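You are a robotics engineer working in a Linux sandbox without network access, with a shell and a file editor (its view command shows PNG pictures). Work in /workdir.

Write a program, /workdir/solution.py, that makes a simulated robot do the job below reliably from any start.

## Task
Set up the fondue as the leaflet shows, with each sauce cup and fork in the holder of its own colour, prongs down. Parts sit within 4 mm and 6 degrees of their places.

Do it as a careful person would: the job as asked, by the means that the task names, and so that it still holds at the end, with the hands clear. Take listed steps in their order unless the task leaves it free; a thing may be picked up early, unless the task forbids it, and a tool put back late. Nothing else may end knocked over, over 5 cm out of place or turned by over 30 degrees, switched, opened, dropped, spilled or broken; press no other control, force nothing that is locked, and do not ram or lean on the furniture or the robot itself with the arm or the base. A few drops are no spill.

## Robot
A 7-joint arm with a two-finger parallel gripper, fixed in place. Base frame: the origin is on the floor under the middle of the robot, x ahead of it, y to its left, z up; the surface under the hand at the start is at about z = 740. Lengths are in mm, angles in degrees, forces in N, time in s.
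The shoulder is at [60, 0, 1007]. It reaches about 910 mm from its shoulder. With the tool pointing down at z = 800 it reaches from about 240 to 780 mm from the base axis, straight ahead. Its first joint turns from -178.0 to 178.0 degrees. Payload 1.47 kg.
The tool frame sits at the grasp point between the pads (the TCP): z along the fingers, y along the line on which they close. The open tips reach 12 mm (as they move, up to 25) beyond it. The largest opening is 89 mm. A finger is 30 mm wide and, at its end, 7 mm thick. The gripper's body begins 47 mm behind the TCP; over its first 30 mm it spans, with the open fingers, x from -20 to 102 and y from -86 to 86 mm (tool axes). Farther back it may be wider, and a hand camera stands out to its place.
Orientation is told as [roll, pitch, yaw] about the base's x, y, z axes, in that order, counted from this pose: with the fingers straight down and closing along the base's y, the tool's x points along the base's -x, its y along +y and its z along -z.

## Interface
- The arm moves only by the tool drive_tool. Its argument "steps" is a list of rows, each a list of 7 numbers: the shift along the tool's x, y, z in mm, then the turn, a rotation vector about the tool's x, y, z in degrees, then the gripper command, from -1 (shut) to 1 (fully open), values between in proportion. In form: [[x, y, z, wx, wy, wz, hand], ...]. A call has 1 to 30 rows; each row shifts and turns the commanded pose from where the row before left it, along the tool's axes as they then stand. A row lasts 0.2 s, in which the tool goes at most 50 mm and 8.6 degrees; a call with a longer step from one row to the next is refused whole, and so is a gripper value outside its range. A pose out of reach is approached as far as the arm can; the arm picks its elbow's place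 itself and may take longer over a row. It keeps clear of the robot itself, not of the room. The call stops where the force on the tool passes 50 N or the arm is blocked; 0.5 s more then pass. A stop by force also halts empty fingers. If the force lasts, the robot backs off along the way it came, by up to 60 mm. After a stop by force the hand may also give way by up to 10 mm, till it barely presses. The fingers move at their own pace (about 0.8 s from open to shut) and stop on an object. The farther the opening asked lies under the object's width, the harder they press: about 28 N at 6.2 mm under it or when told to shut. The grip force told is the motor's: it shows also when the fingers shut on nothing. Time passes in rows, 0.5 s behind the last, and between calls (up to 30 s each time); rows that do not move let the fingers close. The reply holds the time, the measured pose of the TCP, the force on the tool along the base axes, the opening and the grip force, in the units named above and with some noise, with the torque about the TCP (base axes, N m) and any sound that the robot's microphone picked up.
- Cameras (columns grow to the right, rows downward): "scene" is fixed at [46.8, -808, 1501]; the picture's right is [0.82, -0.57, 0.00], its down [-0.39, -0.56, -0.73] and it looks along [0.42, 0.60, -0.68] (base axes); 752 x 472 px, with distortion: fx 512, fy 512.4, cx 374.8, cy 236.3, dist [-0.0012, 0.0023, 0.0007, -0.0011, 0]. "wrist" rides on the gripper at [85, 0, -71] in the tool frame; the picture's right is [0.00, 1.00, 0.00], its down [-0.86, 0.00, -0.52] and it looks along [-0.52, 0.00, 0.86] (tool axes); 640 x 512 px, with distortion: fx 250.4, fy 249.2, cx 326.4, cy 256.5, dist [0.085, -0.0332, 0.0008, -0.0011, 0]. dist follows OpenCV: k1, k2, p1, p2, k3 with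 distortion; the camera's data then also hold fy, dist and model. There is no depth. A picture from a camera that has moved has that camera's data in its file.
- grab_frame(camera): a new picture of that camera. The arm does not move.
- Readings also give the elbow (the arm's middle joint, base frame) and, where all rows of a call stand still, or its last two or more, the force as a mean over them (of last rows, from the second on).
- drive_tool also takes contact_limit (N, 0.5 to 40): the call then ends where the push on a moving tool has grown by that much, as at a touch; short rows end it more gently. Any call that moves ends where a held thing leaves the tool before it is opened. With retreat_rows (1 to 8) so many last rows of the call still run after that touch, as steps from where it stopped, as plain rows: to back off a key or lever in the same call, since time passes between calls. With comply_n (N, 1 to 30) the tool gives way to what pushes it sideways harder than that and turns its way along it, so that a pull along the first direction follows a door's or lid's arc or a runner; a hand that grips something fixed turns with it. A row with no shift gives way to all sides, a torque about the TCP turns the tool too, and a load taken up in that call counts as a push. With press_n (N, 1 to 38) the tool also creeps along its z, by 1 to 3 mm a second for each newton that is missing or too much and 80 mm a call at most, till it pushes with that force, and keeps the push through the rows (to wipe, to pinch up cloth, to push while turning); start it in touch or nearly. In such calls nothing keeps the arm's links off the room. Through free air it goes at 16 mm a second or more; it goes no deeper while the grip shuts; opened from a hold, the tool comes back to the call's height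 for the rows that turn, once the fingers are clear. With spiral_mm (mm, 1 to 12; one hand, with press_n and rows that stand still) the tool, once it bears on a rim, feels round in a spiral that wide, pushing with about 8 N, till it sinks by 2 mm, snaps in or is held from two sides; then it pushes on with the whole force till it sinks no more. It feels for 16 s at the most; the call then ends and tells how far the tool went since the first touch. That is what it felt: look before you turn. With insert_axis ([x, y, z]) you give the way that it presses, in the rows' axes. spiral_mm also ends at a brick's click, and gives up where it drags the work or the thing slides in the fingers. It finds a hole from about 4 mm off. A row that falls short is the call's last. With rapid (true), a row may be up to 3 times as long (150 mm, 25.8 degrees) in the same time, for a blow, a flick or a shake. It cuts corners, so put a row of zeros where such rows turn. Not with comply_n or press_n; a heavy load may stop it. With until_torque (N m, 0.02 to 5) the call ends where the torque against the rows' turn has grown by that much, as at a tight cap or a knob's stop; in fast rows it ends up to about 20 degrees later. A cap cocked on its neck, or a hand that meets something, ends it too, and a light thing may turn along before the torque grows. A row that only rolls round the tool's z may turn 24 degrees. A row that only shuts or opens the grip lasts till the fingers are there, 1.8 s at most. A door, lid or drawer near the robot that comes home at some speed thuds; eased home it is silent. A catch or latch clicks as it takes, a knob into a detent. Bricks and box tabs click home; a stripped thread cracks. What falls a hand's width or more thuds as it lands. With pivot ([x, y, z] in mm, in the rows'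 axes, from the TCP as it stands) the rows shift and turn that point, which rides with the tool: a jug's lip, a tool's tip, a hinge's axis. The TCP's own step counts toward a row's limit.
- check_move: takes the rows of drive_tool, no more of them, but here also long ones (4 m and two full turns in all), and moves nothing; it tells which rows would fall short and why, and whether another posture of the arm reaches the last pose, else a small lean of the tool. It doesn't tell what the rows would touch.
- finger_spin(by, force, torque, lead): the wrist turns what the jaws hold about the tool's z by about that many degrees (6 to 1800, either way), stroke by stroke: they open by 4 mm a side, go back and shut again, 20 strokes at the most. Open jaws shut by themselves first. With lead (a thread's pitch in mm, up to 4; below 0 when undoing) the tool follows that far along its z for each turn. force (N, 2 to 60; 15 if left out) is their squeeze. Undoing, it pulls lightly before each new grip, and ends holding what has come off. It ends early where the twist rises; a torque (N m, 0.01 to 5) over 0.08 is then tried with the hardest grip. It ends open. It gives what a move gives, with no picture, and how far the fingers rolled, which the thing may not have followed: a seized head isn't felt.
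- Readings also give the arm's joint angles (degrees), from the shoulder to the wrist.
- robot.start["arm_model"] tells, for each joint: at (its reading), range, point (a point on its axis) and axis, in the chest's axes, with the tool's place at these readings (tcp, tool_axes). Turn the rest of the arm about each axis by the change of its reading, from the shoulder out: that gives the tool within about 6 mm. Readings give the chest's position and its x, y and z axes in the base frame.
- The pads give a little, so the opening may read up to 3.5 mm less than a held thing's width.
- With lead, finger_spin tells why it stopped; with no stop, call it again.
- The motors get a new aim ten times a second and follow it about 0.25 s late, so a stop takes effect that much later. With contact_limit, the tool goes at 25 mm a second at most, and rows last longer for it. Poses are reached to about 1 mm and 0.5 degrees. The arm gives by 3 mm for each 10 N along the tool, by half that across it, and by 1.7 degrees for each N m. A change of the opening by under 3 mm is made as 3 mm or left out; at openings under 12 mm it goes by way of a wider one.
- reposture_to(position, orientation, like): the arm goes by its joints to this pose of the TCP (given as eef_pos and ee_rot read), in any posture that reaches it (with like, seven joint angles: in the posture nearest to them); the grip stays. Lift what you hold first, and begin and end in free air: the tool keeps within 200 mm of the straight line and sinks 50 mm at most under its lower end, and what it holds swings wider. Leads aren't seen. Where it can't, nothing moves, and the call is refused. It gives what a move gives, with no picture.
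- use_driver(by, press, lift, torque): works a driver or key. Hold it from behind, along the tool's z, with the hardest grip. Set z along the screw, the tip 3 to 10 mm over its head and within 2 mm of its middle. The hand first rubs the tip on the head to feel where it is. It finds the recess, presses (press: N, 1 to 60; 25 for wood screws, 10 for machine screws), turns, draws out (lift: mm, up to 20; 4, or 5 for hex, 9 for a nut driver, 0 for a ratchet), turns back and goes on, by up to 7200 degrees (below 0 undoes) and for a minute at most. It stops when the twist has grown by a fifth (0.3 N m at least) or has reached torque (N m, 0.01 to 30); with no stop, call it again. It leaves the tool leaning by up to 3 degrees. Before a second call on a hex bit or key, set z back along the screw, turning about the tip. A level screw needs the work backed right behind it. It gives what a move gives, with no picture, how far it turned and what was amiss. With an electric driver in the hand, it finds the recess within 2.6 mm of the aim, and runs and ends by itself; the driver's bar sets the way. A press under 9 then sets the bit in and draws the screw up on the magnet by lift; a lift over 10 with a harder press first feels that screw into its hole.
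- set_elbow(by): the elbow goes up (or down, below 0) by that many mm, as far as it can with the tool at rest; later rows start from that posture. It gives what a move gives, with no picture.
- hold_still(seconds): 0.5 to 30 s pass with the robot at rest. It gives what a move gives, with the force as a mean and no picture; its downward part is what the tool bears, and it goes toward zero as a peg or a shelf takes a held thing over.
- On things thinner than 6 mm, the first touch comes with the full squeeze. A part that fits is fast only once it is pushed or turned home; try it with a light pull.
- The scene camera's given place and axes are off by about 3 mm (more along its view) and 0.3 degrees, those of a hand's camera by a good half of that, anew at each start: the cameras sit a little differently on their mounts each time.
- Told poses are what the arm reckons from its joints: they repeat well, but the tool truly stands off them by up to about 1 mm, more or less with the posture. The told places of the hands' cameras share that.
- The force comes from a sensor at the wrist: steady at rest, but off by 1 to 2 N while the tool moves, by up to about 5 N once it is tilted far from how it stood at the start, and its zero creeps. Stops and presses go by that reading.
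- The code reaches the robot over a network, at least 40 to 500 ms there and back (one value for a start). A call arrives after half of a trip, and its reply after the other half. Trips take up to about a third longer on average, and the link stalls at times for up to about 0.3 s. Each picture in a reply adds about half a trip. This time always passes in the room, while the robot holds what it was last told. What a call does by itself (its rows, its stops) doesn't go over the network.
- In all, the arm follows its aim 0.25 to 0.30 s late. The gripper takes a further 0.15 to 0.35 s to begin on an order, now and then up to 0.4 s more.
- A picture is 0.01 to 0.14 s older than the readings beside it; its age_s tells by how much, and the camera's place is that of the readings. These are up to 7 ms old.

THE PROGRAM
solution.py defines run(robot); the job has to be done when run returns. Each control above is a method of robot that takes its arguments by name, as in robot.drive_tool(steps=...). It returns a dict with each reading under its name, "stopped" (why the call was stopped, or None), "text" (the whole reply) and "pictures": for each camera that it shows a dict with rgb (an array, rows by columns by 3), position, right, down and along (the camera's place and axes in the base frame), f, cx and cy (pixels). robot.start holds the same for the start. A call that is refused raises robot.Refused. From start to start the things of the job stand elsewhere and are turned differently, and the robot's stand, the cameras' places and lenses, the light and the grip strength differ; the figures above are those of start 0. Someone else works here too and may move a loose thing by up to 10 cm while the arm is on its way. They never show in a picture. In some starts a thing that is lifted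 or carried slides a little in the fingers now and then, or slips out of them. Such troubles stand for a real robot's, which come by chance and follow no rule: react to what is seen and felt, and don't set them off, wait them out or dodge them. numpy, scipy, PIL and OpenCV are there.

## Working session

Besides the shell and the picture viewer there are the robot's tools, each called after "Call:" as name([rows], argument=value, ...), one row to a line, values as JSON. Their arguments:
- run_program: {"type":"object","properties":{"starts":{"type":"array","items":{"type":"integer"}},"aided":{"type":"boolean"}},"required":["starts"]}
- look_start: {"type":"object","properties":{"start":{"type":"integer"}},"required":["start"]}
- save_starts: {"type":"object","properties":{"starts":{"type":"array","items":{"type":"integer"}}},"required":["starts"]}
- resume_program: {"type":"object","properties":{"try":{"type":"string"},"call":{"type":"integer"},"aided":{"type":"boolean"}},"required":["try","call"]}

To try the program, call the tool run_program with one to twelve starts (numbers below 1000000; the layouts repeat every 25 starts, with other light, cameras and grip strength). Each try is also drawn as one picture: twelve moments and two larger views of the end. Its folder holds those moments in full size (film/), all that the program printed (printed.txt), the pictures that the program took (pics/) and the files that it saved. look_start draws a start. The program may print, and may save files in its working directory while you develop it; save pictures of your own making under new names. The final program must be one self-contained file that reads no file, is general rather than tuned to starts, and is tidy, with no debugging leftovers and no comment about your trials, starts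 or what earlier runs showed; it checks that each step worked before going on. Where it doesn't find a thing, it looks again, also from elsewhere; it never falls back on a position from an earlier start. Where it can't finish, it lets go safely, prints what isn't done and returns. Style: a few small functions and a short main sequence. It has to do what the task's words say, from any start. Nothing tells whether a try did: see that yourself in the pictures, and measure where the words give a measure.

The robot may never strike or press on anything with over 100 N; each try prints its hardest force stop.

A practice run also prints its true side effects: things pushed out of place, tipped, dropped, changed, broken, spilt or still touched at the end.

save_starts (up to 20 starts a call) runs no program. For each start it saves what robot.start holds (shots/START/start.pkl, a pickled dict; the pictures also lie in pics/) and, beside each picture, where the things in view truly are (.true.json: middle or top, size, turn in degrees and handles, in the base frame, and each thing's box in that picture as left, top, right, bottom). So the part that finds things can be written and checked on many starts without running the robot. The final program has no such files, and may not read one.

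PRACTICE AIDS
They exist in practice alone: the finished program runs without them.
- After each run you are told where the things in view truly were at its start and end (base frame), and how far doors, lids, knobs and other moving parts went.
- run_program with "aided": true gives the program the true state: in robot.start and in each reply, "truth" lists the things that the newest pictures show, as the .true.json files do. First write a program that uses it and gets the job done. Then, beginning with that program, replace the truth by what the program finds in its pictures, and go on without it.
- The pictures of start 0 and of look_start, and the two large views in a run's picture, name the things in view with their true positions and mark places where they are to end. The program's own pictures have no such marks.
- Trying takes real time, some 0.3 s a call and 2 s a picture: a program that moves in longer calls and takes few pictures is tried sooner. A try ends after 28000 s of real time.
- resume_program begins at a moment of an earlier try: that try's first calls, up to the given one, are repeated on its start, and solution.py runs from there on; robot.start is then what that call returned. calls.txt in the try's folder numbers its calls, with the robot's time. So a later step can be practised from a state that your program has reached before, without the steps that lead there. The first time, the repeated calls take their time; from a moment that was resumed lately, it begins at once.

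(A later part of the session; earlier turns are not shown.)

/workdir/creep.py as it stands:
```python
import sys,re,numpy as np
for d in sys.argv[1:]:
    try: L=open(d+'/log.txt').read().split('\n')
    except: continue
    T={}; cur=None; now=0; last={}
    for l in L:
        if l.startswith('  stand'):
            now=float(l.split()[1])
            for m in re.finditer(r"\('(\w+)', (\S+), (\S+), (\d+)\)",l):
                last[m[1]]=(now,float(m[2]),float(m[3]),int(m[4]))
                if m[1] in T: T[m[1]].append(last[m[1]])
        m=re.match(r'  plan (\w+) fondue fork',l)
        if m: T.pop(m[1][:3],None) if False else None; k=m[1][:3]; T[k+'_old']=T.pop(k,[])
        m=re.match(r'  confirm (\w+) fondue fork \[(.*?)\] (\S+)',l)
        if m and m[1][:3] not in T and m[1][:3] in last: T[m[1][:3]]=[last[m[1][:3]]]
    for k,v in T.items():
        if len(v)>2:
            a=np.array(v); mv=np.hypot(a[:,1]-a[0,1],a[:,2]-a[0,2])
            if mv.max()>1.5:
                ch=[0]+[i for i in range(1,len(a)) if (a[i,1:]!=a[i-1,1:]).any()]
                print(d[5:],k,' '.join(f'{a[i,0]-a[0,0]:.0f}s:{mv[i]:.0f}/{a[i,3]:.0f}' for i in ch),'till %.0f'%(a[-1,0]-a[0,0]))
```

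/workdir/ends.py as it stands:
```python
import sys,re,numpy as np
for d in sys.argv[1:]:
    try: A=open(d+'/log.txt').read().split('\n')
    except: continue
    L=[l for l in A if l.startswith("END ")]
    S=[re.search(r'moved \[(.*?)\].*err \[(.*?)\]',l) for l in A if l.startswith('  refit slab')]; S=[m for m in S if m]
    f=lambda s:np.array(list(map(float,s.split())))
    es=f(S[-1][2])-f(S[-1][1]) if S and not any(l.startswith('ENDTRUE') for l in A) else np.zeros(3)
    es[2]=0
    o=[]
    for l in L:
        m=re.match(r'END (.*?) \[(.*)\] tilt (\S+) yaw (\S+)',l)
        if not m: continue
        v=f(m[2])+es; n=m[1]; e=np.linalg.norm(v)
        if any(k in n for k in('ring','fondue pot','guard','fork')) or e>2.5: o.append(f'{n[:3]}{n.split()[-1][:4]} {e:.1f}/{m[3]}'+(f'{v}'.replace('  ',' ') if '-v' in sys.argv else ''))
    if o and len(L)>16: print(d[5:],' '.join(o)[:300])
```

Call:
run_program(starts=[517,518,519,520,521,522,523,524,536,538], aided=true)

```text
start 517: the program ran to its end; ended at 1025 s after 452 calls; force stops 0; side effects: none; picture: runs/058_start517/film.png
truly, at the start (base frame, mm): soapstone fondue slab middle [350.0, 363.0, 784.0], turned -42.0 degrees; burner cup middle [249.0, 577.0, 749.0], turned 149.0 degrees; fuel tin middle [342.0, 664.0, 756.0], turned 20.0 degrees; burner crown middle [307.0, 777.0, 748.0], turned -91.0 degrees; iron leg middle [644.0, 327.0, 798.0], turned -23.0 degrees; iron leg middle [690.0, 307.0, 798.0], turned -23.0 degrees; iron leg middle [737.0, 288.0, 798.0], turned -23.0 degrees; pot ring middle [-19.0, 623.0, 748.0], turned -50.0 degrees; fondue pot middle [120.0, 511.0, 777.0], turned 43.0 degrees; splash guard middle [127.0, 772.0, 756.0], turned -136.0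 degrees; green sauce cup middle [430.0, 132.0, 758.0], turned -21.0 degrees; red sauce cup middle [749.0, 66.0, 758.0], turned 163.0 degrees; blue sauce cup middle [515.0, 28.0, 758.0], turned -58.0 degrees; yellow sauce cup middle [668.0, 5.0, 758.0], turned -47.0 degrees; blue fondue fork middle [542.0, 127.0, 762.0], turned 48.0 degrees; yellow fondue fork middle [570.0, 158.0, 762.0], turned 48.0 degrees
truly, at the end (base frame, mm): soapstone fondue slab middle [350.0, 363.0, 784.0], turned -42.0 degrees; burner cup middle [349.0, 363.0, 767.0], turned 99.0 degrees; burner crown middle [349.0, 363.0, 789.0], turned -83.0 degrees; iron leg middle [369.0, 301.0, 811.0], turned -15.0 degrees; iron leg middle [286.0, 377.0, 811.0], turned 31.0 degrees; iron leg middle [393.0, 411.0, 811.0], turned 32.0 degrees; pot ring middle [353.0, 353.0, 858.0], turned -163.0 degrees; fondue pot middle [349.0, 363.0, 897.0], turned -43.0 degrees; splash guard middle [349.0, 363.0, 945.0], turned -169.0 degrees; green sauce cup middle [460.0, 369.0, 776.0], turned 31.0 degrees; red sauce cup middle [239.0, 359.0, 776.0], turned -132.0 degrees; blue sauce cup middle [345.0, 475.0, 776.0], turned -29.0 degrees; yellow sauce cup middle [356.0, 253.0, 776.0], turned -14.0 degrees; blue fondue fork middle [407.0, 476.0, 868.0], turned -32.0 degrees; yellow fondue fork middle [427.0, 264.0, 868.0], turned 104.0 degrees; red fondue fork middle [244.0, 431.0, 868.0], turned 17.0 degrees
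The fondue is set up.

start 518: the program ran to its end; ended at 952 s after 502 calls; force stops 0; side effects: none; picture: runs/058_start518/film.png
truly, at the start (base frame, mm): soapstone fondue slab middle [478.0, -97.0, 784.0], turned -91.0 degrees; burner cup middle [625.0, 115.0, 749.0], turned 136.0 degrees; fuel tin middle [708.0, 207.0, 756.0], turned -112.0 degrees; burner crown middle [534.0, 136.0, 748.0], turned -88.0 degrees; iron leg middle [666.0, -302.0, 798.0], turned -85.0 degrees; iron leg middle [671.0, -352.0, 798.0], turned -85.0 degrees; iron leg middle [675.0, -402.0, 798.0], turned -85.0 degrees; pot ring middle [400.0, 390.0, 748.0], turned -52.0 degrees; fondue pot middle [394.0, 181.0, 777.0], turned 170.0 degrees; splash guard middle [576.0, 339.0, 756.0], turned -93.0 degrees; green sauce cup middle [341.0, -291.0, 758.0], turned -101.0 degrees; red sauce cup middle [339.0, -376.0, 758.0], turned -118.0 degrees; blue sauce cup middle [304.0, -516.0, 758.0], turned -80.0 degrees; yellow sauce cup middle [368.0, -613.0, 758.0], turned -121.0 degrees; blue fondue fork middle [444.0, -430.0, 762.0], turned 6.0 degrees; yellow fondue fork middle [486.0, -426.0, 762.0], turned 6.0 degrees
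truly, at the end (base frame, mm): soapstone fondue slab middle [478.0, -97.0, 784.0], turned -91.0 degrees; burner cup middle [478.0, -98.0, 767.0], turned 130.0 degrees; burner crown middle [478.0, -97.0, 789.0], turned -107.0 degrees; iron leg middle [443.0, -152.0, 811.0], turned -73.0 degrees; iron leg middle [541.0, -98.0, 811.0], turned -18.0 degrees; iron leg middle [445.0, -40.0, 811.0], turned -57.0 degrees; pot ring middle [486.0, -96.0, 858.0], turned -91.0 degrees; fondue pot middle [475.0, -97.0, 897.0], turned 88.0 degrees; splash guard middle [476.0, -96.0, 945.0], turned -136.0 degrees; green sauce cup middle [555.0, -178.0, 776.0], turned -23.0 degrees; red sauce cup middle [400.0, -18.0, 776.0], turned -61.0 degrees; blue sauce cup middle [558.0, -20.0, 776.0], turned -35.0 degrees; yellow sauce cup middle [397.0, -175.0, 776.0], turned -72.0 degrees; blue fondue fork middle [600.0, -66.0, 868.0], turned -77.0 degrees; yellow fondue fork middle [454.0, -221.0, 868.0], turned 75.0 degrees; red fondue fork middle [457.0, 26.0, 868.0], turned -45.0 degrees
The fondue is set up.

start 519: the program ran to its end; ended at 934 s after 476 calls; force stops 0; side effects: none; picture: runs/058_start519/film.png
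truly, at the start (base frame, mm): soapstone fondue slab middle [498.0, -89.0, 784.0], turned -92.0 degrees; burner cup middle [647.0, 121.0, 749.0], turned -90.0 degrees; fuel tin middle [758.0, 208.0, 756.0], turned -35.0 degrees; burner crown middle [538.0, 141.0, 748.0], turned -120.0 degrees; iron leg middle [652.0, -310.0, 798.0], turned -77.0 degrees; iron leg middle [664.0, -358.0, 798.0], turned -77.0 degrees; iron leg middle [675.0, -407.0, 798.0], turned -77.0 degrees; pot ring middle [387.0, 351.0, 748.0], turned 52.0 degrees; fondue pot middle [385.0, 151.0, 777.0], turned -1.0 degrees; splash guard middle [610.0, 382.0, 756.0], turned -136.0 degrees; green sauce cup middle [351.0, -292.0, 758.0], turned -94.0 degrees; red sauce cup middle [326.0, -410.0, 758.0], turned 110.0 degrees; blue sauce cup middle [324.0, -540.0, 758.0], turned 21.0 degrees; yellow sauce cup middle [531.0, -651.0, 758.0], turned 84.0 degrees; blue fondue fork middle [434.0, -418.0, 762.0], turned -7.0 degrees; yellow fondue fork middle [475.0, -423.0, 762.0], turned -7.0 degrees
truly, at the end (base frame, mm): soapstone fondue slab middle [498.0, -89.0, 784.0], turned -92.0 degrees; burner cup middle [498.0, -89.0, 767.0], turned -99.0 degrees; burner crown middle [498.0, -90.0, 789.0], turned -131.0 degrees; iron leg middle [562.0, -91.0, 810.0], turned -29.0 degrees; iron leg middle [463.0, -145.0, 811.0], turned -59.0 degrees; pot ring middle [492.0, -80.0, 857.0], turned 28.0 degrees; fondue pot middle [498.0, -88.0, 896.0], turned -92.0 degrees; splash guard middle [498.0, -89.0, 944.0], turned -179.0 degrees; green sauce cup middle [574.0, -170.0, 776.0], turned -37.0 degrees; red sauce cup middle [422.0, -9.0, 776.0], turned 161.0 degrees; blue sauce cup middle [578.0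, -13.0, 776.0], turned 33.0 degrees; yellow sauce cup middle [416.0, -166.0, 776.0], turned 134.0 degrees; blue fondue fork middle [621.0, -60.0, 868.0], turned -79.0 degrees; yellow fondue fork middle [472.0, -213.0, 868.0], turned 72.0 degrees; red fondue fork middle [479.0, 36.0, 868.0], turned -46.0 degrees; green fondue fork middle [618.0, -125.0, 868.0], turned 76.0 degrees
The fondue is set up.

start 520: the program ran to its end; ended at 762 s after 407 calls; force stops 0; side effects: none; picture: runs/058_start520/film.png
truly, at the start (base frame, mm): soapstone fondue slab middle [494.0, 62.0, 784.0], turned -91.0 degrees; burner cup middle [624.0, 263.0, 749.0], turned -73.0 degrees; fuel tin middle [594.0, 381.0, 756.0], turned -178.0 degrees; burner crown middle [534.0, 294.0, 748.0], turned 138.0 degrees; iron leg middle [639.0, -167.0, 798.0], turned -80.0 degrees; iron leg middle [648.0, -216.0, 798.0], turned -80.0 degrees; iron leg middle [656.0, -265.0, 798.0], turned -80.0 degrees; pot ring middle [462.0, 519.0, 748.0], turned 49.0 degrees; fondue pot middle [384.0, 328.0, 777.0], turned 8.0 degrees; splash guard middle [722.0, 501.0, 756.0], turned -133.0 degrees; green sauce cup middle [329.0, -180.0, 758.0], turned -72.0 degrees; red sauce cup middle [328.0, -279.0, 758.0], turned 54.0 degrees; blue sauce cup middle [367.0, -489.0, 758.0], turned -118.0 degrees; yellow sauce cup middle [488.0, -441.0, 758.0], turned 180.0 degrees; blue fondue fork middle [447.0, -230.0, 762.0], turned -6.0 degrees; yellow fondue fork middle [489.0, -235.0, 762.0], turned -6.0 degrees
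truly, at the end (base frame, mm): soapstone fondue slab middle [494.0, 62.0, 784.0], turned -91.0 degrees; burner cup middle [494.0, 62.0, 767.0], turned -98.0 degrees; burner crown middle [493.0, 62.0, 789.0], turned 136.0 degrees; iron leg middle [460.0, 6.0, 810.0], turned -60.0 degrees; iron leg middle [465.0, 118.0, 811.0], turned -45.0 degrees; pot ring middle [491.0, 69.0, 858.0], turned 27.0 degrees; fondue pot middle [497.0, 60.0, 897.0], turned 87.0 degrees; splash guard middle [496.0, 60.0, 945.0], turned -150.0 degrees; green sauce cup middle [571.0, -18.0, 776.0], turned -26.0 degrees; red sauce cup middle [418.0, 142.0, 776.0], turned 108.0 degrees; blue sauce cup middle [575.0, 139.0, 776.0], turned -76.0 degrees; yellow sauce cup middle [414.0, -14.0, 776.0], turned -142.0 degrees; blue fondue fork middle [617.0, 92.0, 868.0], turned -77.0 degrees; yellow fondue fork middle [468.0, -61.0, 868.0], turned 71.0 degrees; red fondue fork middle [476.0, 186.0, 868.0], turned -48.0 degrees; green fondue fork middle [614.0, 27.0, 868.0], turned 73.0 degrees
The fondue is set up.

start 521: the program ran to its end; ended at 923 s after 460 calls; force stops 0; side effects: none; picture: runs/058_start521/film.png
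truly, at the start (base frame, mm): soapstone fondue slab middle [481.0, -140.0, 784.0], turned -89.0 degrees; burner cup middle [625.0, 72.0, 749.0], turned -72.0 degrees; fuel tin middle [574.0, 222.0, 756.0], turned -165.0 degrees; burner crown middle [534.0, 106.0, 748.0], turned -48.0 degrees; iron leg middle [634.0, -338.0, 798.0], turned -74.0 degrees; iron leg middle [648.0, -386.0, 798.0], turned -74.0 degrees; iron leg middle [661.0, -435.0, 798.0], turned -74.0 degrees; pot ring middle [398.0, 257.0, 748.0], turned 179.0 degrees; fondue pot middle [392.0, 111.0, 777.0], turned -1.0 degrees; splash guard middle [747.0, 292.0, 756.0], turned 66.0 degrees; green sauce cup middle [359.0, -346.0, 758.0], turned -85.0 degrees; red sauce cup middle [335.0, -429.0, 758.0], turned 142.0 degrees; blue sauce cup middle [355.0, -518.0, 758.0], turned -80.0 degrees; yellow sauce cup middle [340.0, -668.0, 758.0], turned -50.0 degrees; blue fondue fork middle [426.0, -471.0, 762.0], turned -1.0 degrees; yellow fondue fork middle [468.0, -472.0, 762.0], turned -1.0 degrees
truly, at the end (base frame, mm): soapstone fondue slab middle [481.0, -140.0, 784.0], turned -89.0 degrees; burner cup middle [481.0, -140.0, 767.0], turned -69.0 degrees; burner crown middle [480.0, -140.0, 789.0], turned -71.0 degrees; iron leg middle [447.0, -85.0, 810.0], turned -31.0 degrees; iron leg middle [450.0, -197.0, 810.0], turned -78.0 degrees; iron leg middle [546.0, -138.0, 810.0], turned -34.0 degrees; pot ring middle [476.0, -149.0, 857.0], turned 152.0 degrees; fondue pot middle [481.0, -139.0, 896.0], turned -89.0 degrees; splash guard middle [481.0, -140.0, 944.0], turned 25.0 degrees; green sauce cup middle [561.0, -217.0, 776.0], turned -23.0 degrees; red sauce cup middle [401.0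, -64.0, 776.0], turned -146.0 degrees; blue sauce cup middle [558.0, -60.0, 776.0], turned -86.0 degrees; yellow sauce cup middle [404.0, -220.0, 776.0], turned -9.0 degrees; blue fondue fork middle [603.0, -104.0, 868.0], turned -75.0 degrees; yellow fondue fork middle [461.0, -264.0, 868.0], turned 73.0 degrees; red fondue fork middle [457.0, -17.0, 868.0], turned -60.0 degrees
The fondue is set up.

start 522: the program ran to its end; ended at 776 s after 412 calls; force stops 0; side effects: none; picture: runs/058_start522/film.png
truly, at the start (base frame, mm): soapstone fondue slab middle [418.0, 365.0, 784.0], turned -44.0 degrees; burner cup middle [308.0, 542.0, 749.0], turned -62.0 degrees; fuel tin middle [281.0, 659.0, 756.0], turned -160.0 degrees; burner crown middle [366.0, 738.0, 748.0], turned 44.0 degrees; iron leg middle [695.0, 267.0, 798.0], turned -22.0 degrees; iron leg middle [741.0, 248.0, 798.0], turned -22.0 degrees; iron leg middle [788.0, 229.0, 798.0], turned -22.0 degrees; pot ring middle [21.0, 606.0, 748.0], turned -28.0 degrees; fondue pot middle [155.0, 455.0, 777.0], turned 41.0 degrees; splash guard middle [166.0, 771.0, 756.0], turned 101.0 degrees; green sauce cup middle [451.0, 100.0, 758.0], turned -54.0 degrees; red sauce cup middle [558.0, -5.0, 758.0], turned 113.0 degrees; blue sauce cup middle [747.0, -58.0, 758.0], turned 106.0 degrees; yellow sauce cup middle [628.0, -72.0, 758.0], turned -43.0 degrees; blue fondue fork middle [590.0, 68.0, 762.0], turned 45.0 degrees; yellow fondue fork middle [620.0, 98.0, 762.0], turned 45.0 degrees
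truly, at the end (base frame, mm): soapstone fondue slab middle [418.0, 365.0, 784.0], turned -44.0 degrees; burner cup middle [417.0, 364.0, 767.0], turned -102.0 degrees; fuel tin middle [417.0, 363.0, 778.0], turned 179.0 degrees; burner crown middle [417.0, 363.0, 789.0], turned 65.0 degrees; iron leg middle [434.0, 304.0, 811.0], turned -19.0 degrees; iron leg middle [463.0, 412.0, 810.0], turned 42.0 degrees; iron leg middle [354.0, 383.0, 811.0], turned 2.0 degrees; pot ring middle [424.0, 374.0, 858.0], turned -45.0 degrees; fondue pot middle [416.0, 366.0, 897.0], turned -46.0 degrees; splash guard middle [416.0, 366.0, 945.0], turned 72.0 degrees; green sauce cup middle [529.0, 366.0, 776.0], turned 1.0 degrees; red sauce cup middle [307.0, 363.0, 776.0], turned 160.0 degrees; blue sauce cup middle [416.0, 476.0, 776.0], turned 142.0 degrees; yellow sauce cup middle [420.0, 254.0, 776.0], turned 49.0 degrees; blue fondue fork middle [478.0, 475.0, 868.0], turned -18.0 degrees; yellow fondue fork middle [491.0, 266.0, 868.0], turned 105.0 degrees
The fondue is set up.

start 523: the program ran to its end; ended at 857 s after 407 calls; force stops 0; side effects: none; picture: runs/058_start523/film.png
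truly, at the start (base frame, mm): soapstone fondue slab middle [439.0, -84.0, 784.0], turned -89.0 degrees; burner cup middle [715.0, 191.0, 749.0], turned 87.0 degrees; fuel tin middle [614.0, 149.0, 756.0], turned -26.0 degrees; burner crown middle [647.0, 46.0, 748.0], turned -121.0 degrees; iron leg middle [642.0, -293.0, 798.0], turned -82.0 degrees; iron leg middle [649.0, -343.0, 798.0], turned -82.0 degrees; iron leg middle [656.0, -392.0, 798.0], turned -82.0 degrees; pot ring middle [406.0, 411.0, 748.0], turned -85.0 degrees; fondue pot middle [415.0, 182.0, 777.0], turned 88.0 degrees; splash guard middle [700.0, 331.0, 756.0], turned -43.0 degrees; green sauce cup middle [386.0, -282.0, 758.0], turned -84.0 degrees; red sauce cup middle [386.0, -461.0, 758.0], turned 92.0 degrees; blue sauce cup middle [308.0, -458.0, 758.0], turned 102.0 degrees; yellow sauce cup middle [574.0, -609.0, 758.0], turned -4.0 degrees; blue fondue fork middle [457.0, -375.0, 762.0], turned 0.0 degrees; yellow fondue fork middle [499.0, -375.0, 762.0], turned 0.0 degrees
truly, at the end (base frame, mm): soapstone fondue slab middle [439.0, -84.0, 784.0], turned -89.0 degrees; burner cup middle [439.0, -84.0, 767.0], turned 72.0 degrees; burner crown middle [439.0, -84.0, 789.0], turned -119.0 degrees; iron leg middle [503.0, -83.0, 811.0], turned -34.0 degrees; iron leg middle [405.0, -28.0, 811.0], turned -23.0 degrees; iron leg middle [407.0, -141.0, 810.0], turned -68.0 degrees; pot ring middle [449.0, -84.0, 858.0], turned -89.0 degrees; fondue pot middle [439.0, -83.0, 897.0], turned -89.0 degrees; splash guard middle [438.0, -83.0, 945.0], turned -75.0 degrees; green sauce cup middle [520.0, -161.0, 776.0], turned 14.0 degrees; red sauce cup middle [359.0, -7.0, 776.0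], turned 129.0 degrees; blue sauce cup middle [515.0, -4.0, 776.0], turned 69.0 degrees; yellow sauce cup middle [362.0, -164.0, 776.0], turned 42.0 degrees; blue fondue fork middle [561.0, -49.0, 868.0], turned -78.0 degrees; yellow fondue fork middle [418.0, -208.0, 868.0], turned 61.0 degrees; red fondue fork middle [414.0, 39.0, 868.0], turned -60.0 degrees
burner cup: the burner cup is not in the fingers
The fondue is set up.

start 524: the program ran to its end; ended at 1020 s after 503 calls; force stops 0; side effects: none; picture: runs/058_start524/film.png
truly, at the start (base frame, mm): soapstone fondue slab middle [459.0, -75.0, 784.0], turned -90.0 degrees; burner cup middle [673.0, 112.0, 749.0], turned -110.0 degrees; fuel tin middle [650.0, 251.0, 756.0], turned -138.0 degrees; burner crown middle [567.0, 119.0, 748.0], turned -97.0 degrees; iron leg middle [660.0, -231.0, 798.0], turned -79.0 degrees; iron leg middle [670.0, -280.0, 798.0], turned -79.0 degrees; iron leg middle [679.0, -329.0, 798.0], turned -79.0 degrees; pot ring middle [375.0, 391.0, 748.0], turned -105.0 degrees; fondue pot middle [409.0, 230.0, 777.0], turned -1.0 degrees; splash guard middle [670.0, 417.0, 756.0], turned -153.0 degrees; green sauce cup middle [336.0, -281.0, 758.0], turned 118.0 degrees; red sauce cup middle [343.0, -430.0, 758.0], turned -26.0 degrees; blue sauce cup middle [546.0, -581.0, 758.0], turned 63.0 degrees; yellow sauce cup middle [355.0, -556.0, 758.0], turned -88.0 degrees; blue fondue fork middle [441.0, -363.0, 762.0], turned 2.0 degrees; yellow fondue fork middle [483.0, -362.0, 762.0], turned 2.0 degrees
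truly, at the end (base frame, mm): soapstone fondue slab middle [459.0, -75.0, 784.0], turned -90.0 degrees; burner cup middle [459.0, -75.0, 767.0], turned -113.0 degrees; burner crown middle [459.0, -75.0, 789.0], turned -125.0 degrees; iron leg middle [427.0, -19.0, 811.0], turned -12.0 degrees; iron leg middle [524.0, -75.0, 811.0], turned -24.0 degrees; pot ring middle [454.0, -84.0, 858.0], turned 150.0 degrees; fondue pot middle [459.0, -74.0, 897.0], turned -90.0 degrees; splash guard middle [459.0, -75.0, 945.0], turned 160.0 degrees; green sauce cup middle [537.0, -153.0, 776.0], turned 170.0 degrees; red sauce cup middle [380.0, 3.0, 776.0], turned 19.0 degrees; blue sauce cup middle [537.0, 4.0, 776.0], turned 90.0 degrees; yellow sauce cup middle [381.0, -153.0, 776.0], turned -37.0 degrees; blue fondue fork middle [580.0, -42.0, 868.0], turned -76.0 degrees; yellow fondue fork middle [436.0, -200.0, 868.0], turned 63.0 degrees; red fondue fork middle [436.0, 49.0, 868.0], turned -47.0 degrees; green fondue fork middle [579.0, -106.0, 868.0], turned 75.0 degrees
The fondue is set up.

start 536: the program ran to its end; ended at 771 s after 426 calls; force stops 0; side effects: none; picture: runs/058_start536/film.png
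truly, at the start (base frame, mm): soapstone fondue slab middle [444.0, 314.0, 784.0], turned -43.0 degrees; burner cup middle [382.0, 699.0, 749.0], turned 128.0 degrees; fuel tin middle [488.0, 558.0, 756.0], turned -71.0 degrees; burner crown middle [310.0, 570.0, 748.0], turned -38.0 degrees; iron leg middle [718.0, 257.0, 798.0], turned -25.0 degrees; iron leg middle [764.0, 236.0, 798.0], turned -25.0 degrees; iron leg middle [809.0, 215.0, 798.0], turned -25.0 degrees; pot ring middle [33.0, 607.0, 748.0], turned -79.0 degrees; fondue pot middle [191.0, 434.0, 777.0], turned 50.0 degrees; splash guard middle [199.0, 724.0, 756.0], turned 66.0 degrees; green sauce cup middle [483.0, 80.0, 758.0], turned -45.0 degrees; red sauce cup middle [508.0, -11.0, 758.0], turned -59.0 degrees; blue sauce cup middle [590.0, -48.0, 758.0], turned -12.0 degrees; yellow sauce cup middle [639.0, -138.0, 758.0], turned 16.0 degrees; blue fondue fork middle [639.0, 45.0, 762.0], turned 43.0 degrees; yellow fondue fork middle [670.0, 74.0, 762.0], turned 43.0 degrees
truly, at the end (base frame, mm): soapstone fondue slab middle [444.0, 314.0, 784.0], turned -43.0 degrees; burner cup middle [444.0, 314.0, 767.0], turned 50.0 degrees; fuel tin middle [444.0, 313.0, 778.0], turned -83.0 degrees; burner crown middle [443.0, 314.0, 789.0], turned -74.0 degrees; iron leg middle [462.0, 252.0, 810.0], turned -12.0 degrees; iron leg middle [381.0, 329.0, 810.0], turned 28.0 degrees; iron leg middle [489.0, 361.0, 810.0], turned 0.0 degrees; pot ring middle [451.0, 322.0, 857.0], turned -43.0 degrees; fondue pot middle [443.0, 314.0, 896.0], turned -44.0 degrees; splash guard middle [443.0, 314.0, 944.0], turned 16.0 degrees; green sauce cup middle [555.0, 317.0, 776.0], turned 4.0 degrees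; red sauce cup middle [333.0, 311.0, 776.0], turned 19.0 degrees; blue sauce cup middle [441.0, 425.0, 776.0], turned 31.0 degrees; yellow sauce cup middle [448.0, 203.0, 776.0], turned 47.0 degrees; blue fondue fork middle [504.0, 424.0, 868.0], turned -30.0 degrees; yellow fondue fork middle [519.0, 213.0, 868.0], turned 107.0 degrees
The fondue is set up.

start 538: the program ran to its end; ended at 930 s after 413 calls; force stops 0; side effects: none; picture: runs/058_start538/film.png
truly, at the start (base frame, mm): soapstone fondue slab middle [480.0, -50.0, 784.0], turned -90.0 degrees; burner cup middle [692.0, 96.0, 749.0], turned -91.0 degrees; fuel tin middle [580.0, 158.0, 756.0], turned 82.0 degrees; burner crown middle [684.0, 215.0, 748.0], turned 75.0 degrees; iron leg middle [671.0, -310.0, 798.0], turned -105.0 degrees; iron leg middle [657.0, -359.0, 798.0], turned -105.0 degrees; iron leg middle [644.0, -407.0, 798.0], turned -105.0 degrees; pot ring middle [381.0, 411.0, 748.0], turned 152.0 degrees; fondue pot middle [400.0, 231.0, 777.0], turned -6.0 degrees; splash guard middle [574.0, 415.0, 756.0], turned -62.0 degrees; green sauce cup middle [344.0, -248.0, 758.0], turned -98.0 degrees; red sauce cup middle [342.0, -332.0, 758.0], turned -86.0 degrees; blue sauce cup middle [353.0, -415.0, 758.0], turned -74.0 degrees; yellow sauce cup middle [449.0, -581.0, 758.0], turned -139.0 degrees; blue fondue fork middle [444.0, -379.0, 762.0], turned -10.0 degrees; yellow fondue fork middle [486.0, -386.0, 762.0], turned -10.0 degrees
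truly, at the end (base frame, mm): soapstone fondue slab middle [480.0, -50.0, 784.0], turned -90.0 degrees; burner cup middle [480.0, -49.0, 767.0], turned -96.0 degrees; fuel tin middle [481.0, -49.0, 778.0], turned 66.0 degrees; burner crown middle [480.0, -49.0, 789.0], turned 51.0 degrees; iron leg middle [544.0, -50.0, 811.0], turned -29.0 degrees; iron leg middle [447.0, -106.0, 810.0], turned -88.0 degrees; pot ring middle [475.0, -58.0, 858.0], turned 150.0 degrees; fondue pot middle [480.0, -50.0, 897.0], turned -91.0 degrees; splash guard middle [480.0, -49.0, 945.0], turned -92.0 degrees; green sauce cup middle [559.0, -128.0, 776.0], turned -49.0 degrees; red sauce cup middle [402.0, 29.0, 776.0], turned -19.0 degrees; blue sauce cup middle [558.0, 28.0, 776.0], turned -34.0 degrees; yellow sauce cup middle [402.0, -128.0, 776.0], turned -97.0 degrees; blue fondue fork middle [603.0, -20.0, 868.0], turned -78.0 degrees; yellow fondue fork middle [457.0, -173.0, 868.0], turned 75.0 degrees; red fondue fork middle [458.0, 75.0, 868.0], turned -31.0 degrees
The fondue is set up.
```

```bash
cd /workdir && rm -rf src_v4c && cp -r src src_v4c && ./story.sh 058 330; echo; python3 ends.py runs/058*; grep -h "NOTE slid\|NOTE centre" runs/058*/log.txt | cut -c1-120; python3 bias.py runs/058* | cut -c1-200; python3 creep.py runs/058*
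```

```text
== runs/058_start517

bur cup: p1[1] S170(0.71 e0 t0/0) p1[1] f-1 C1/0................
ins insp: C1/0 C0/0 C0/0 C1/0 C1/0 C1/0 C0/0 C C
== runs/058_start518

bur cup: p1[0] f2 f0 C1/0..
yel cup: p0[0] f2 f1 C1/0.
red cup: p0[0] f2 f2 C1/0...........
ins insp: C1/0 C0/0 C1/0 C1/0 C3/0 doubt C0/0 C0/1 C C
spl guar: S170(0.46 e0 t0/0) p0[0] C2/0
ins insp: C1/0 C0/0 C1/0 C1/0 C2/0 C0/0 C0/1 C C
== runs/058_start519
......
gre cup: p0[0] !arm was stopped on its way
gre cup: S170(0.47 e1 t0/0) p0[0] f0 C1/0..........
ins insp: C2/0 C0/0 C0/0 C1/0 C1/0 C0/0 C1/0 C C
== runs/058_start520
.................
ins insp: C1/0 C1/0 C1/0 C0/0 C2/0 C1/0 C1/0 C C
== runs/058_start521
..........
pot ring: p0[0] S170(0.59 e0 t0/0) p0[0] f-1 C1/0..
blu fork: p4[0] f0 C2/1 doubt
blu fork: S170(0.45 e2 t0/1)
yel fork: p5[1] f70 f70 f70 f70 f70 f0 C1/0..
ins insp: C1/0 C0/0 C0/0 C0/0 C1/0 C1/0 C1/0 C C
== runs/058_start522
...........
fon pot: p0[0] p0[0] f-0 C1/0.....
ins insp: C1/0 C1/0 C1/0 C2/0 C1/0 C1/0 C2/1 C C
== runs/058_start523

bur cup: p1[1] !rner cup is not in fingers
bur cup: S170(0.43 e1 t0/0)................
ins insp: C1/0 C1/0 C0/0 C0/0 C2/0 C1/0 C3/0 C C
== runs/058_start524
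...
yel cup: p0[0] !arm was stopped on its way
yel cup: S170(0.77 e1 t0/0) p0[0] f0 C1/0.............
ins insp: C1/0 C0/0 C1/0 C0/0 C0/0 C0/0 C1/0 C C
== runs/058_start536
............
spl guar: p1[1] f3 f-1 C1/0....
ins insp: C1/0 C0/0 C0/0 C0/0 C1/0 C0/0 C1/0 C C
== runs/058_start538
....
blu cup: p0[0] f2 f2 f5 f0 C0/0............
ins insp: C1/0 C0/0 C1/0 C1/0 C1/0 C2/1 C1/0 C C
058_start517 potring 0.3/0 fonpot 1.0/0 splguar 1.0/0 blufork 1.4/0 yelfork 0.7/0
058_start518 potring 2.8/0 fonpot 3.0/0 splguar 2.3/0 blufork 0.4/0 yelfork 0.3/1
058_start519 potring 1.3/0 fonpot 1.4/0 splguar 0.7/0 blufork 1.0/0 yelfork 1.3/0
058_start520 iroleg 2.8/3 iroleg 2.6/3 potring 3.0/0 fonpot 3.6/0 splguar 2.8/0 blufork 0.6/0 yelfork 1.6/0
058_start521 potring 0.8/0 fonpot 1.4/0 splguar 0.7/0 blufork 1.3/0 yelfork 1.2/0
058_start522 iroleg 2.6/3 iroleg 2.5/2 potring 2.1/0 fonpot 2.2/0 splguar 2.3/0 blufork 0.9/0 yelfork 3.0/1
058_start523 potring 0.6/0 fonpot 1.0/0 splguar 1.4/0 blufork 1.4/0 yelfork 2.4/0
058_start524 potring 0.4/0 fonpot 1.0/0 splguar 0.3/0 blufork 0.6/0 yelfork 1.7/0
058_start536 potring 0.8/0 fonpot 1.4/0 splguar 1.2/0 blufork 0.8/0 yelfork 0.3/0
058_start538 potring 1.2/0 fonpot 0.0/0 splguar 1.0/0 blufork 3.0/1 yelfork 1.6/0
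NOTE slid fuel tin 2.99 err [-0.1  0.  -1. ] tilt 0.4/0
NOTE slid burner crown 5.0 err [-0.   0.1 -0.5] tilt 0.0/0
NOTE centre [3.5 0. ]
NOTE slid fondue pot 3.0 err [ 0.7  0.5 -0.4] tilt 0.2/2
NOTE slid fondue pot 1.0 err [-0.2  0.8  1.5] tilt 0.6/2
NOTE slid fondue pot 2.0 err [ 0.8  0.9 -1.1] tilt 0.2/2
NOTE slid fondue pot 2.0 err [-1.   0.3 -0.6] tilt 0.4/2
NOTE slid fondue pot 2.0 err [-0.2  0.2 -1.2] tilt 0.3/1
NOTE slid fondue pot 3.0 err [ 0.2  1.7 -1.6] tilt 0.3/2
NOTE slid fondue pot 3.28 err [ 0.2  0.1 -0.2] tilt 0.1/0
NOTE slid iron leg 2.0 err [-1.1 -0.5 -1.9] tilt 0.2/0
NOTE slid iron leg 2.0 err [-1.9 -0.1 -1.3] tilt 0.1/0
NOTE slid pot ring 1.0 err [-1.8 -2.4 -0.8] tilt 0.5/1
NOTE slid fondue pot 3.0 err [-0.7 -0.6 -0.8] tilt 0.3/2
NOTE slid fondue pot 2.0 err [ 0.  -0.4 -0.8] tilt 0.4/1
burner crown 10 hand [ 0.35 -0.07] slab [ 0.13 -0.06] level [ 0.01 -0.11] [0.35 0.54] down [ 0.35 -0.02] [0.66 0.53] | total [ 0.13 -0.01] [0.67 0.79] counts [10]
burner cup 9 hand [-0.4  -0.09] slab [-0.18 -0.07] level [0.33 0.11] [0.36 0.38] down [0.07 0.07] [0.45 0.26] | total [0.28 0.09] [0.4 0.6] counts [8 1]
      misses total [0.3  0.11] down [-0.5   0.08]
fondue fork 20 hand [-0.97 -0.1 ] slab [-0.74  0.15] level [0.19 0.09] [0.91 0.45] down [0.19 0.19] [0.89 0.47] | total [0.43 0.44] [1.13 0.6 ] counts [19  0  0  0  0  1]
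      misses total [0.25 0.37] down [-0.14  0.04]
fondue pot 10 hand [-0.04 -0.11] slab [-0.02 -0.1 ] level [0.21 0.01] [0.45 0.38] down [ 0.12 -0.22] [0.28 0.37] | total [ 0.14 -0.21] [0.67 0.55] counts [10]
fuel tin 10 hand [ 0.04 -0.03] slab [0.13 0.07] level [-0.01  0.09] [0.46 0.36] down [ 0.31 -0.07] [0.27 0.27] | total [0.41 0.03] [0.37 0.52] counts [10]
iron leg 30 hand [-0.14  0.03] slab [0.15 0.16] level [ 0.27 -0.17] [0.48 0.4 ] down [ 0.44 -0.12] [0.38 0.4 ] | total [0.74 0.  ] [0.5  0.62] counts [30]
pot ring 10 hand [0.2  0.03] slab [0.24 0.14] level [ 0.15 -0.1 ] [0.67 0.54] down [ 0.14 -0.11] [0.53 0.37] | total [ 0.18 -0.  ] [0.63 0.64] counts [10]
sauce cup 40 hand [0.05 0.02] slab [0.26 0.05] level [ 0.07 -0.14] [0.41 0.39] down [ 0.26 -0.07] [0.36 0.32] | total [ 0.46 -0.04] [0.51 0.63] counts [37  2  0  1]
      misses total [0.62 0.07] down [0.35 0.17]
splash guard 10 hand [-0.22  0.15] slab [0.19 0.06] level [0.26 0.12] [0.27 0.33] down [0.56 0.01] [0.41 0.32] | total [ 0.96 -0.09] [0.67 0.71] counts [9 1]
      misses total [ 2.35 -0.78] down [ 1.14 -0.25]
058_start520 blu 0s:0/1 43s:2/1 91s:2/0 98s:1/0 till 154
058_start521 blu 0s:0/1 76s:1/0 88s:0/1 104s:2/0 156s:1/0 till 231
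058_start523 yel 0s:0/1 43s:2/0 till 107
```

```bash
cd /workdir && ls && cat build.sh && wc -l src/*.py solution.py && diff -r src src_v4c && echo same
```

```text
__pycache__
bal.py
bias.py
body.py
body_survey.py
build.sh
cage.py
cal.py
cal2.py
cal3.py
col.py
creep.py
crops.py
dev.py
drift.py
drops.py
dv.py
ed.py
ends.py
exp_a.py
exp_bal.py
exp_cage.py
exp_common.py
exp_drop.py
exp_elbow.py
exp_end.txt
exp_fork.py
exp_press.py
exp_right.py
exp_shallow.py
exp_topple.py
exp_wall.py
fd.py
feel.py
feels.py
geo.py
inh.py
inh2.py
inh3.py
j6.py
kin.py
l.py
lib0.py
m0.npy
m1.py
m2.py
meas.py
mkexp.sh
mkrestore.py
mont.py
off.py
pics
pics.py
restore.py
runs
shots
solution.py
src
src_v1
src_v2a
src_v2b
src_v3a
src_v3b
src_v4a
src_v4b
src_v4c
stand.py
start0
story.sh
summ.py
sways.py
t1.py
t10.py
t11.py
t12.out
t12.py
t13.py
t14.py
t15.py
t16.py
t17.py
t18.py
t19.py
t2.py
t20.py
t21.py
t22.py
t23.py
t24.py
t25.py
t26.py
t27.py
t28.pkl
t28.py
t29.py
t3.py
t30.py
t4.py
t5.py
t6.py
t7.py
t8.py
t9.py
v
#!/bin/bash
# dev build: with debug; "final" strips it
cd /workdir
if [ "$1" = final ]; then cat src/[a-h]_*.py | grep -v '# DBG' | sed 's/#FINAL //' > solution.py; else cat src/a_base.py src/dbg.py src/[b-h]_*.py > solution.py; fi
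python3 -m py_compile solution.py && wc -l solution.py
    81 src/a_base.py
   181 src/b_shapes.py
   120 src/c_arm.py
   295 src/d_vision.py
    60 src/dbg.py
   131 src/e_bench.py
   188 src/f_plan.py
   464 src/g_job.py
  1520 solution.py
  3040 total
same
```

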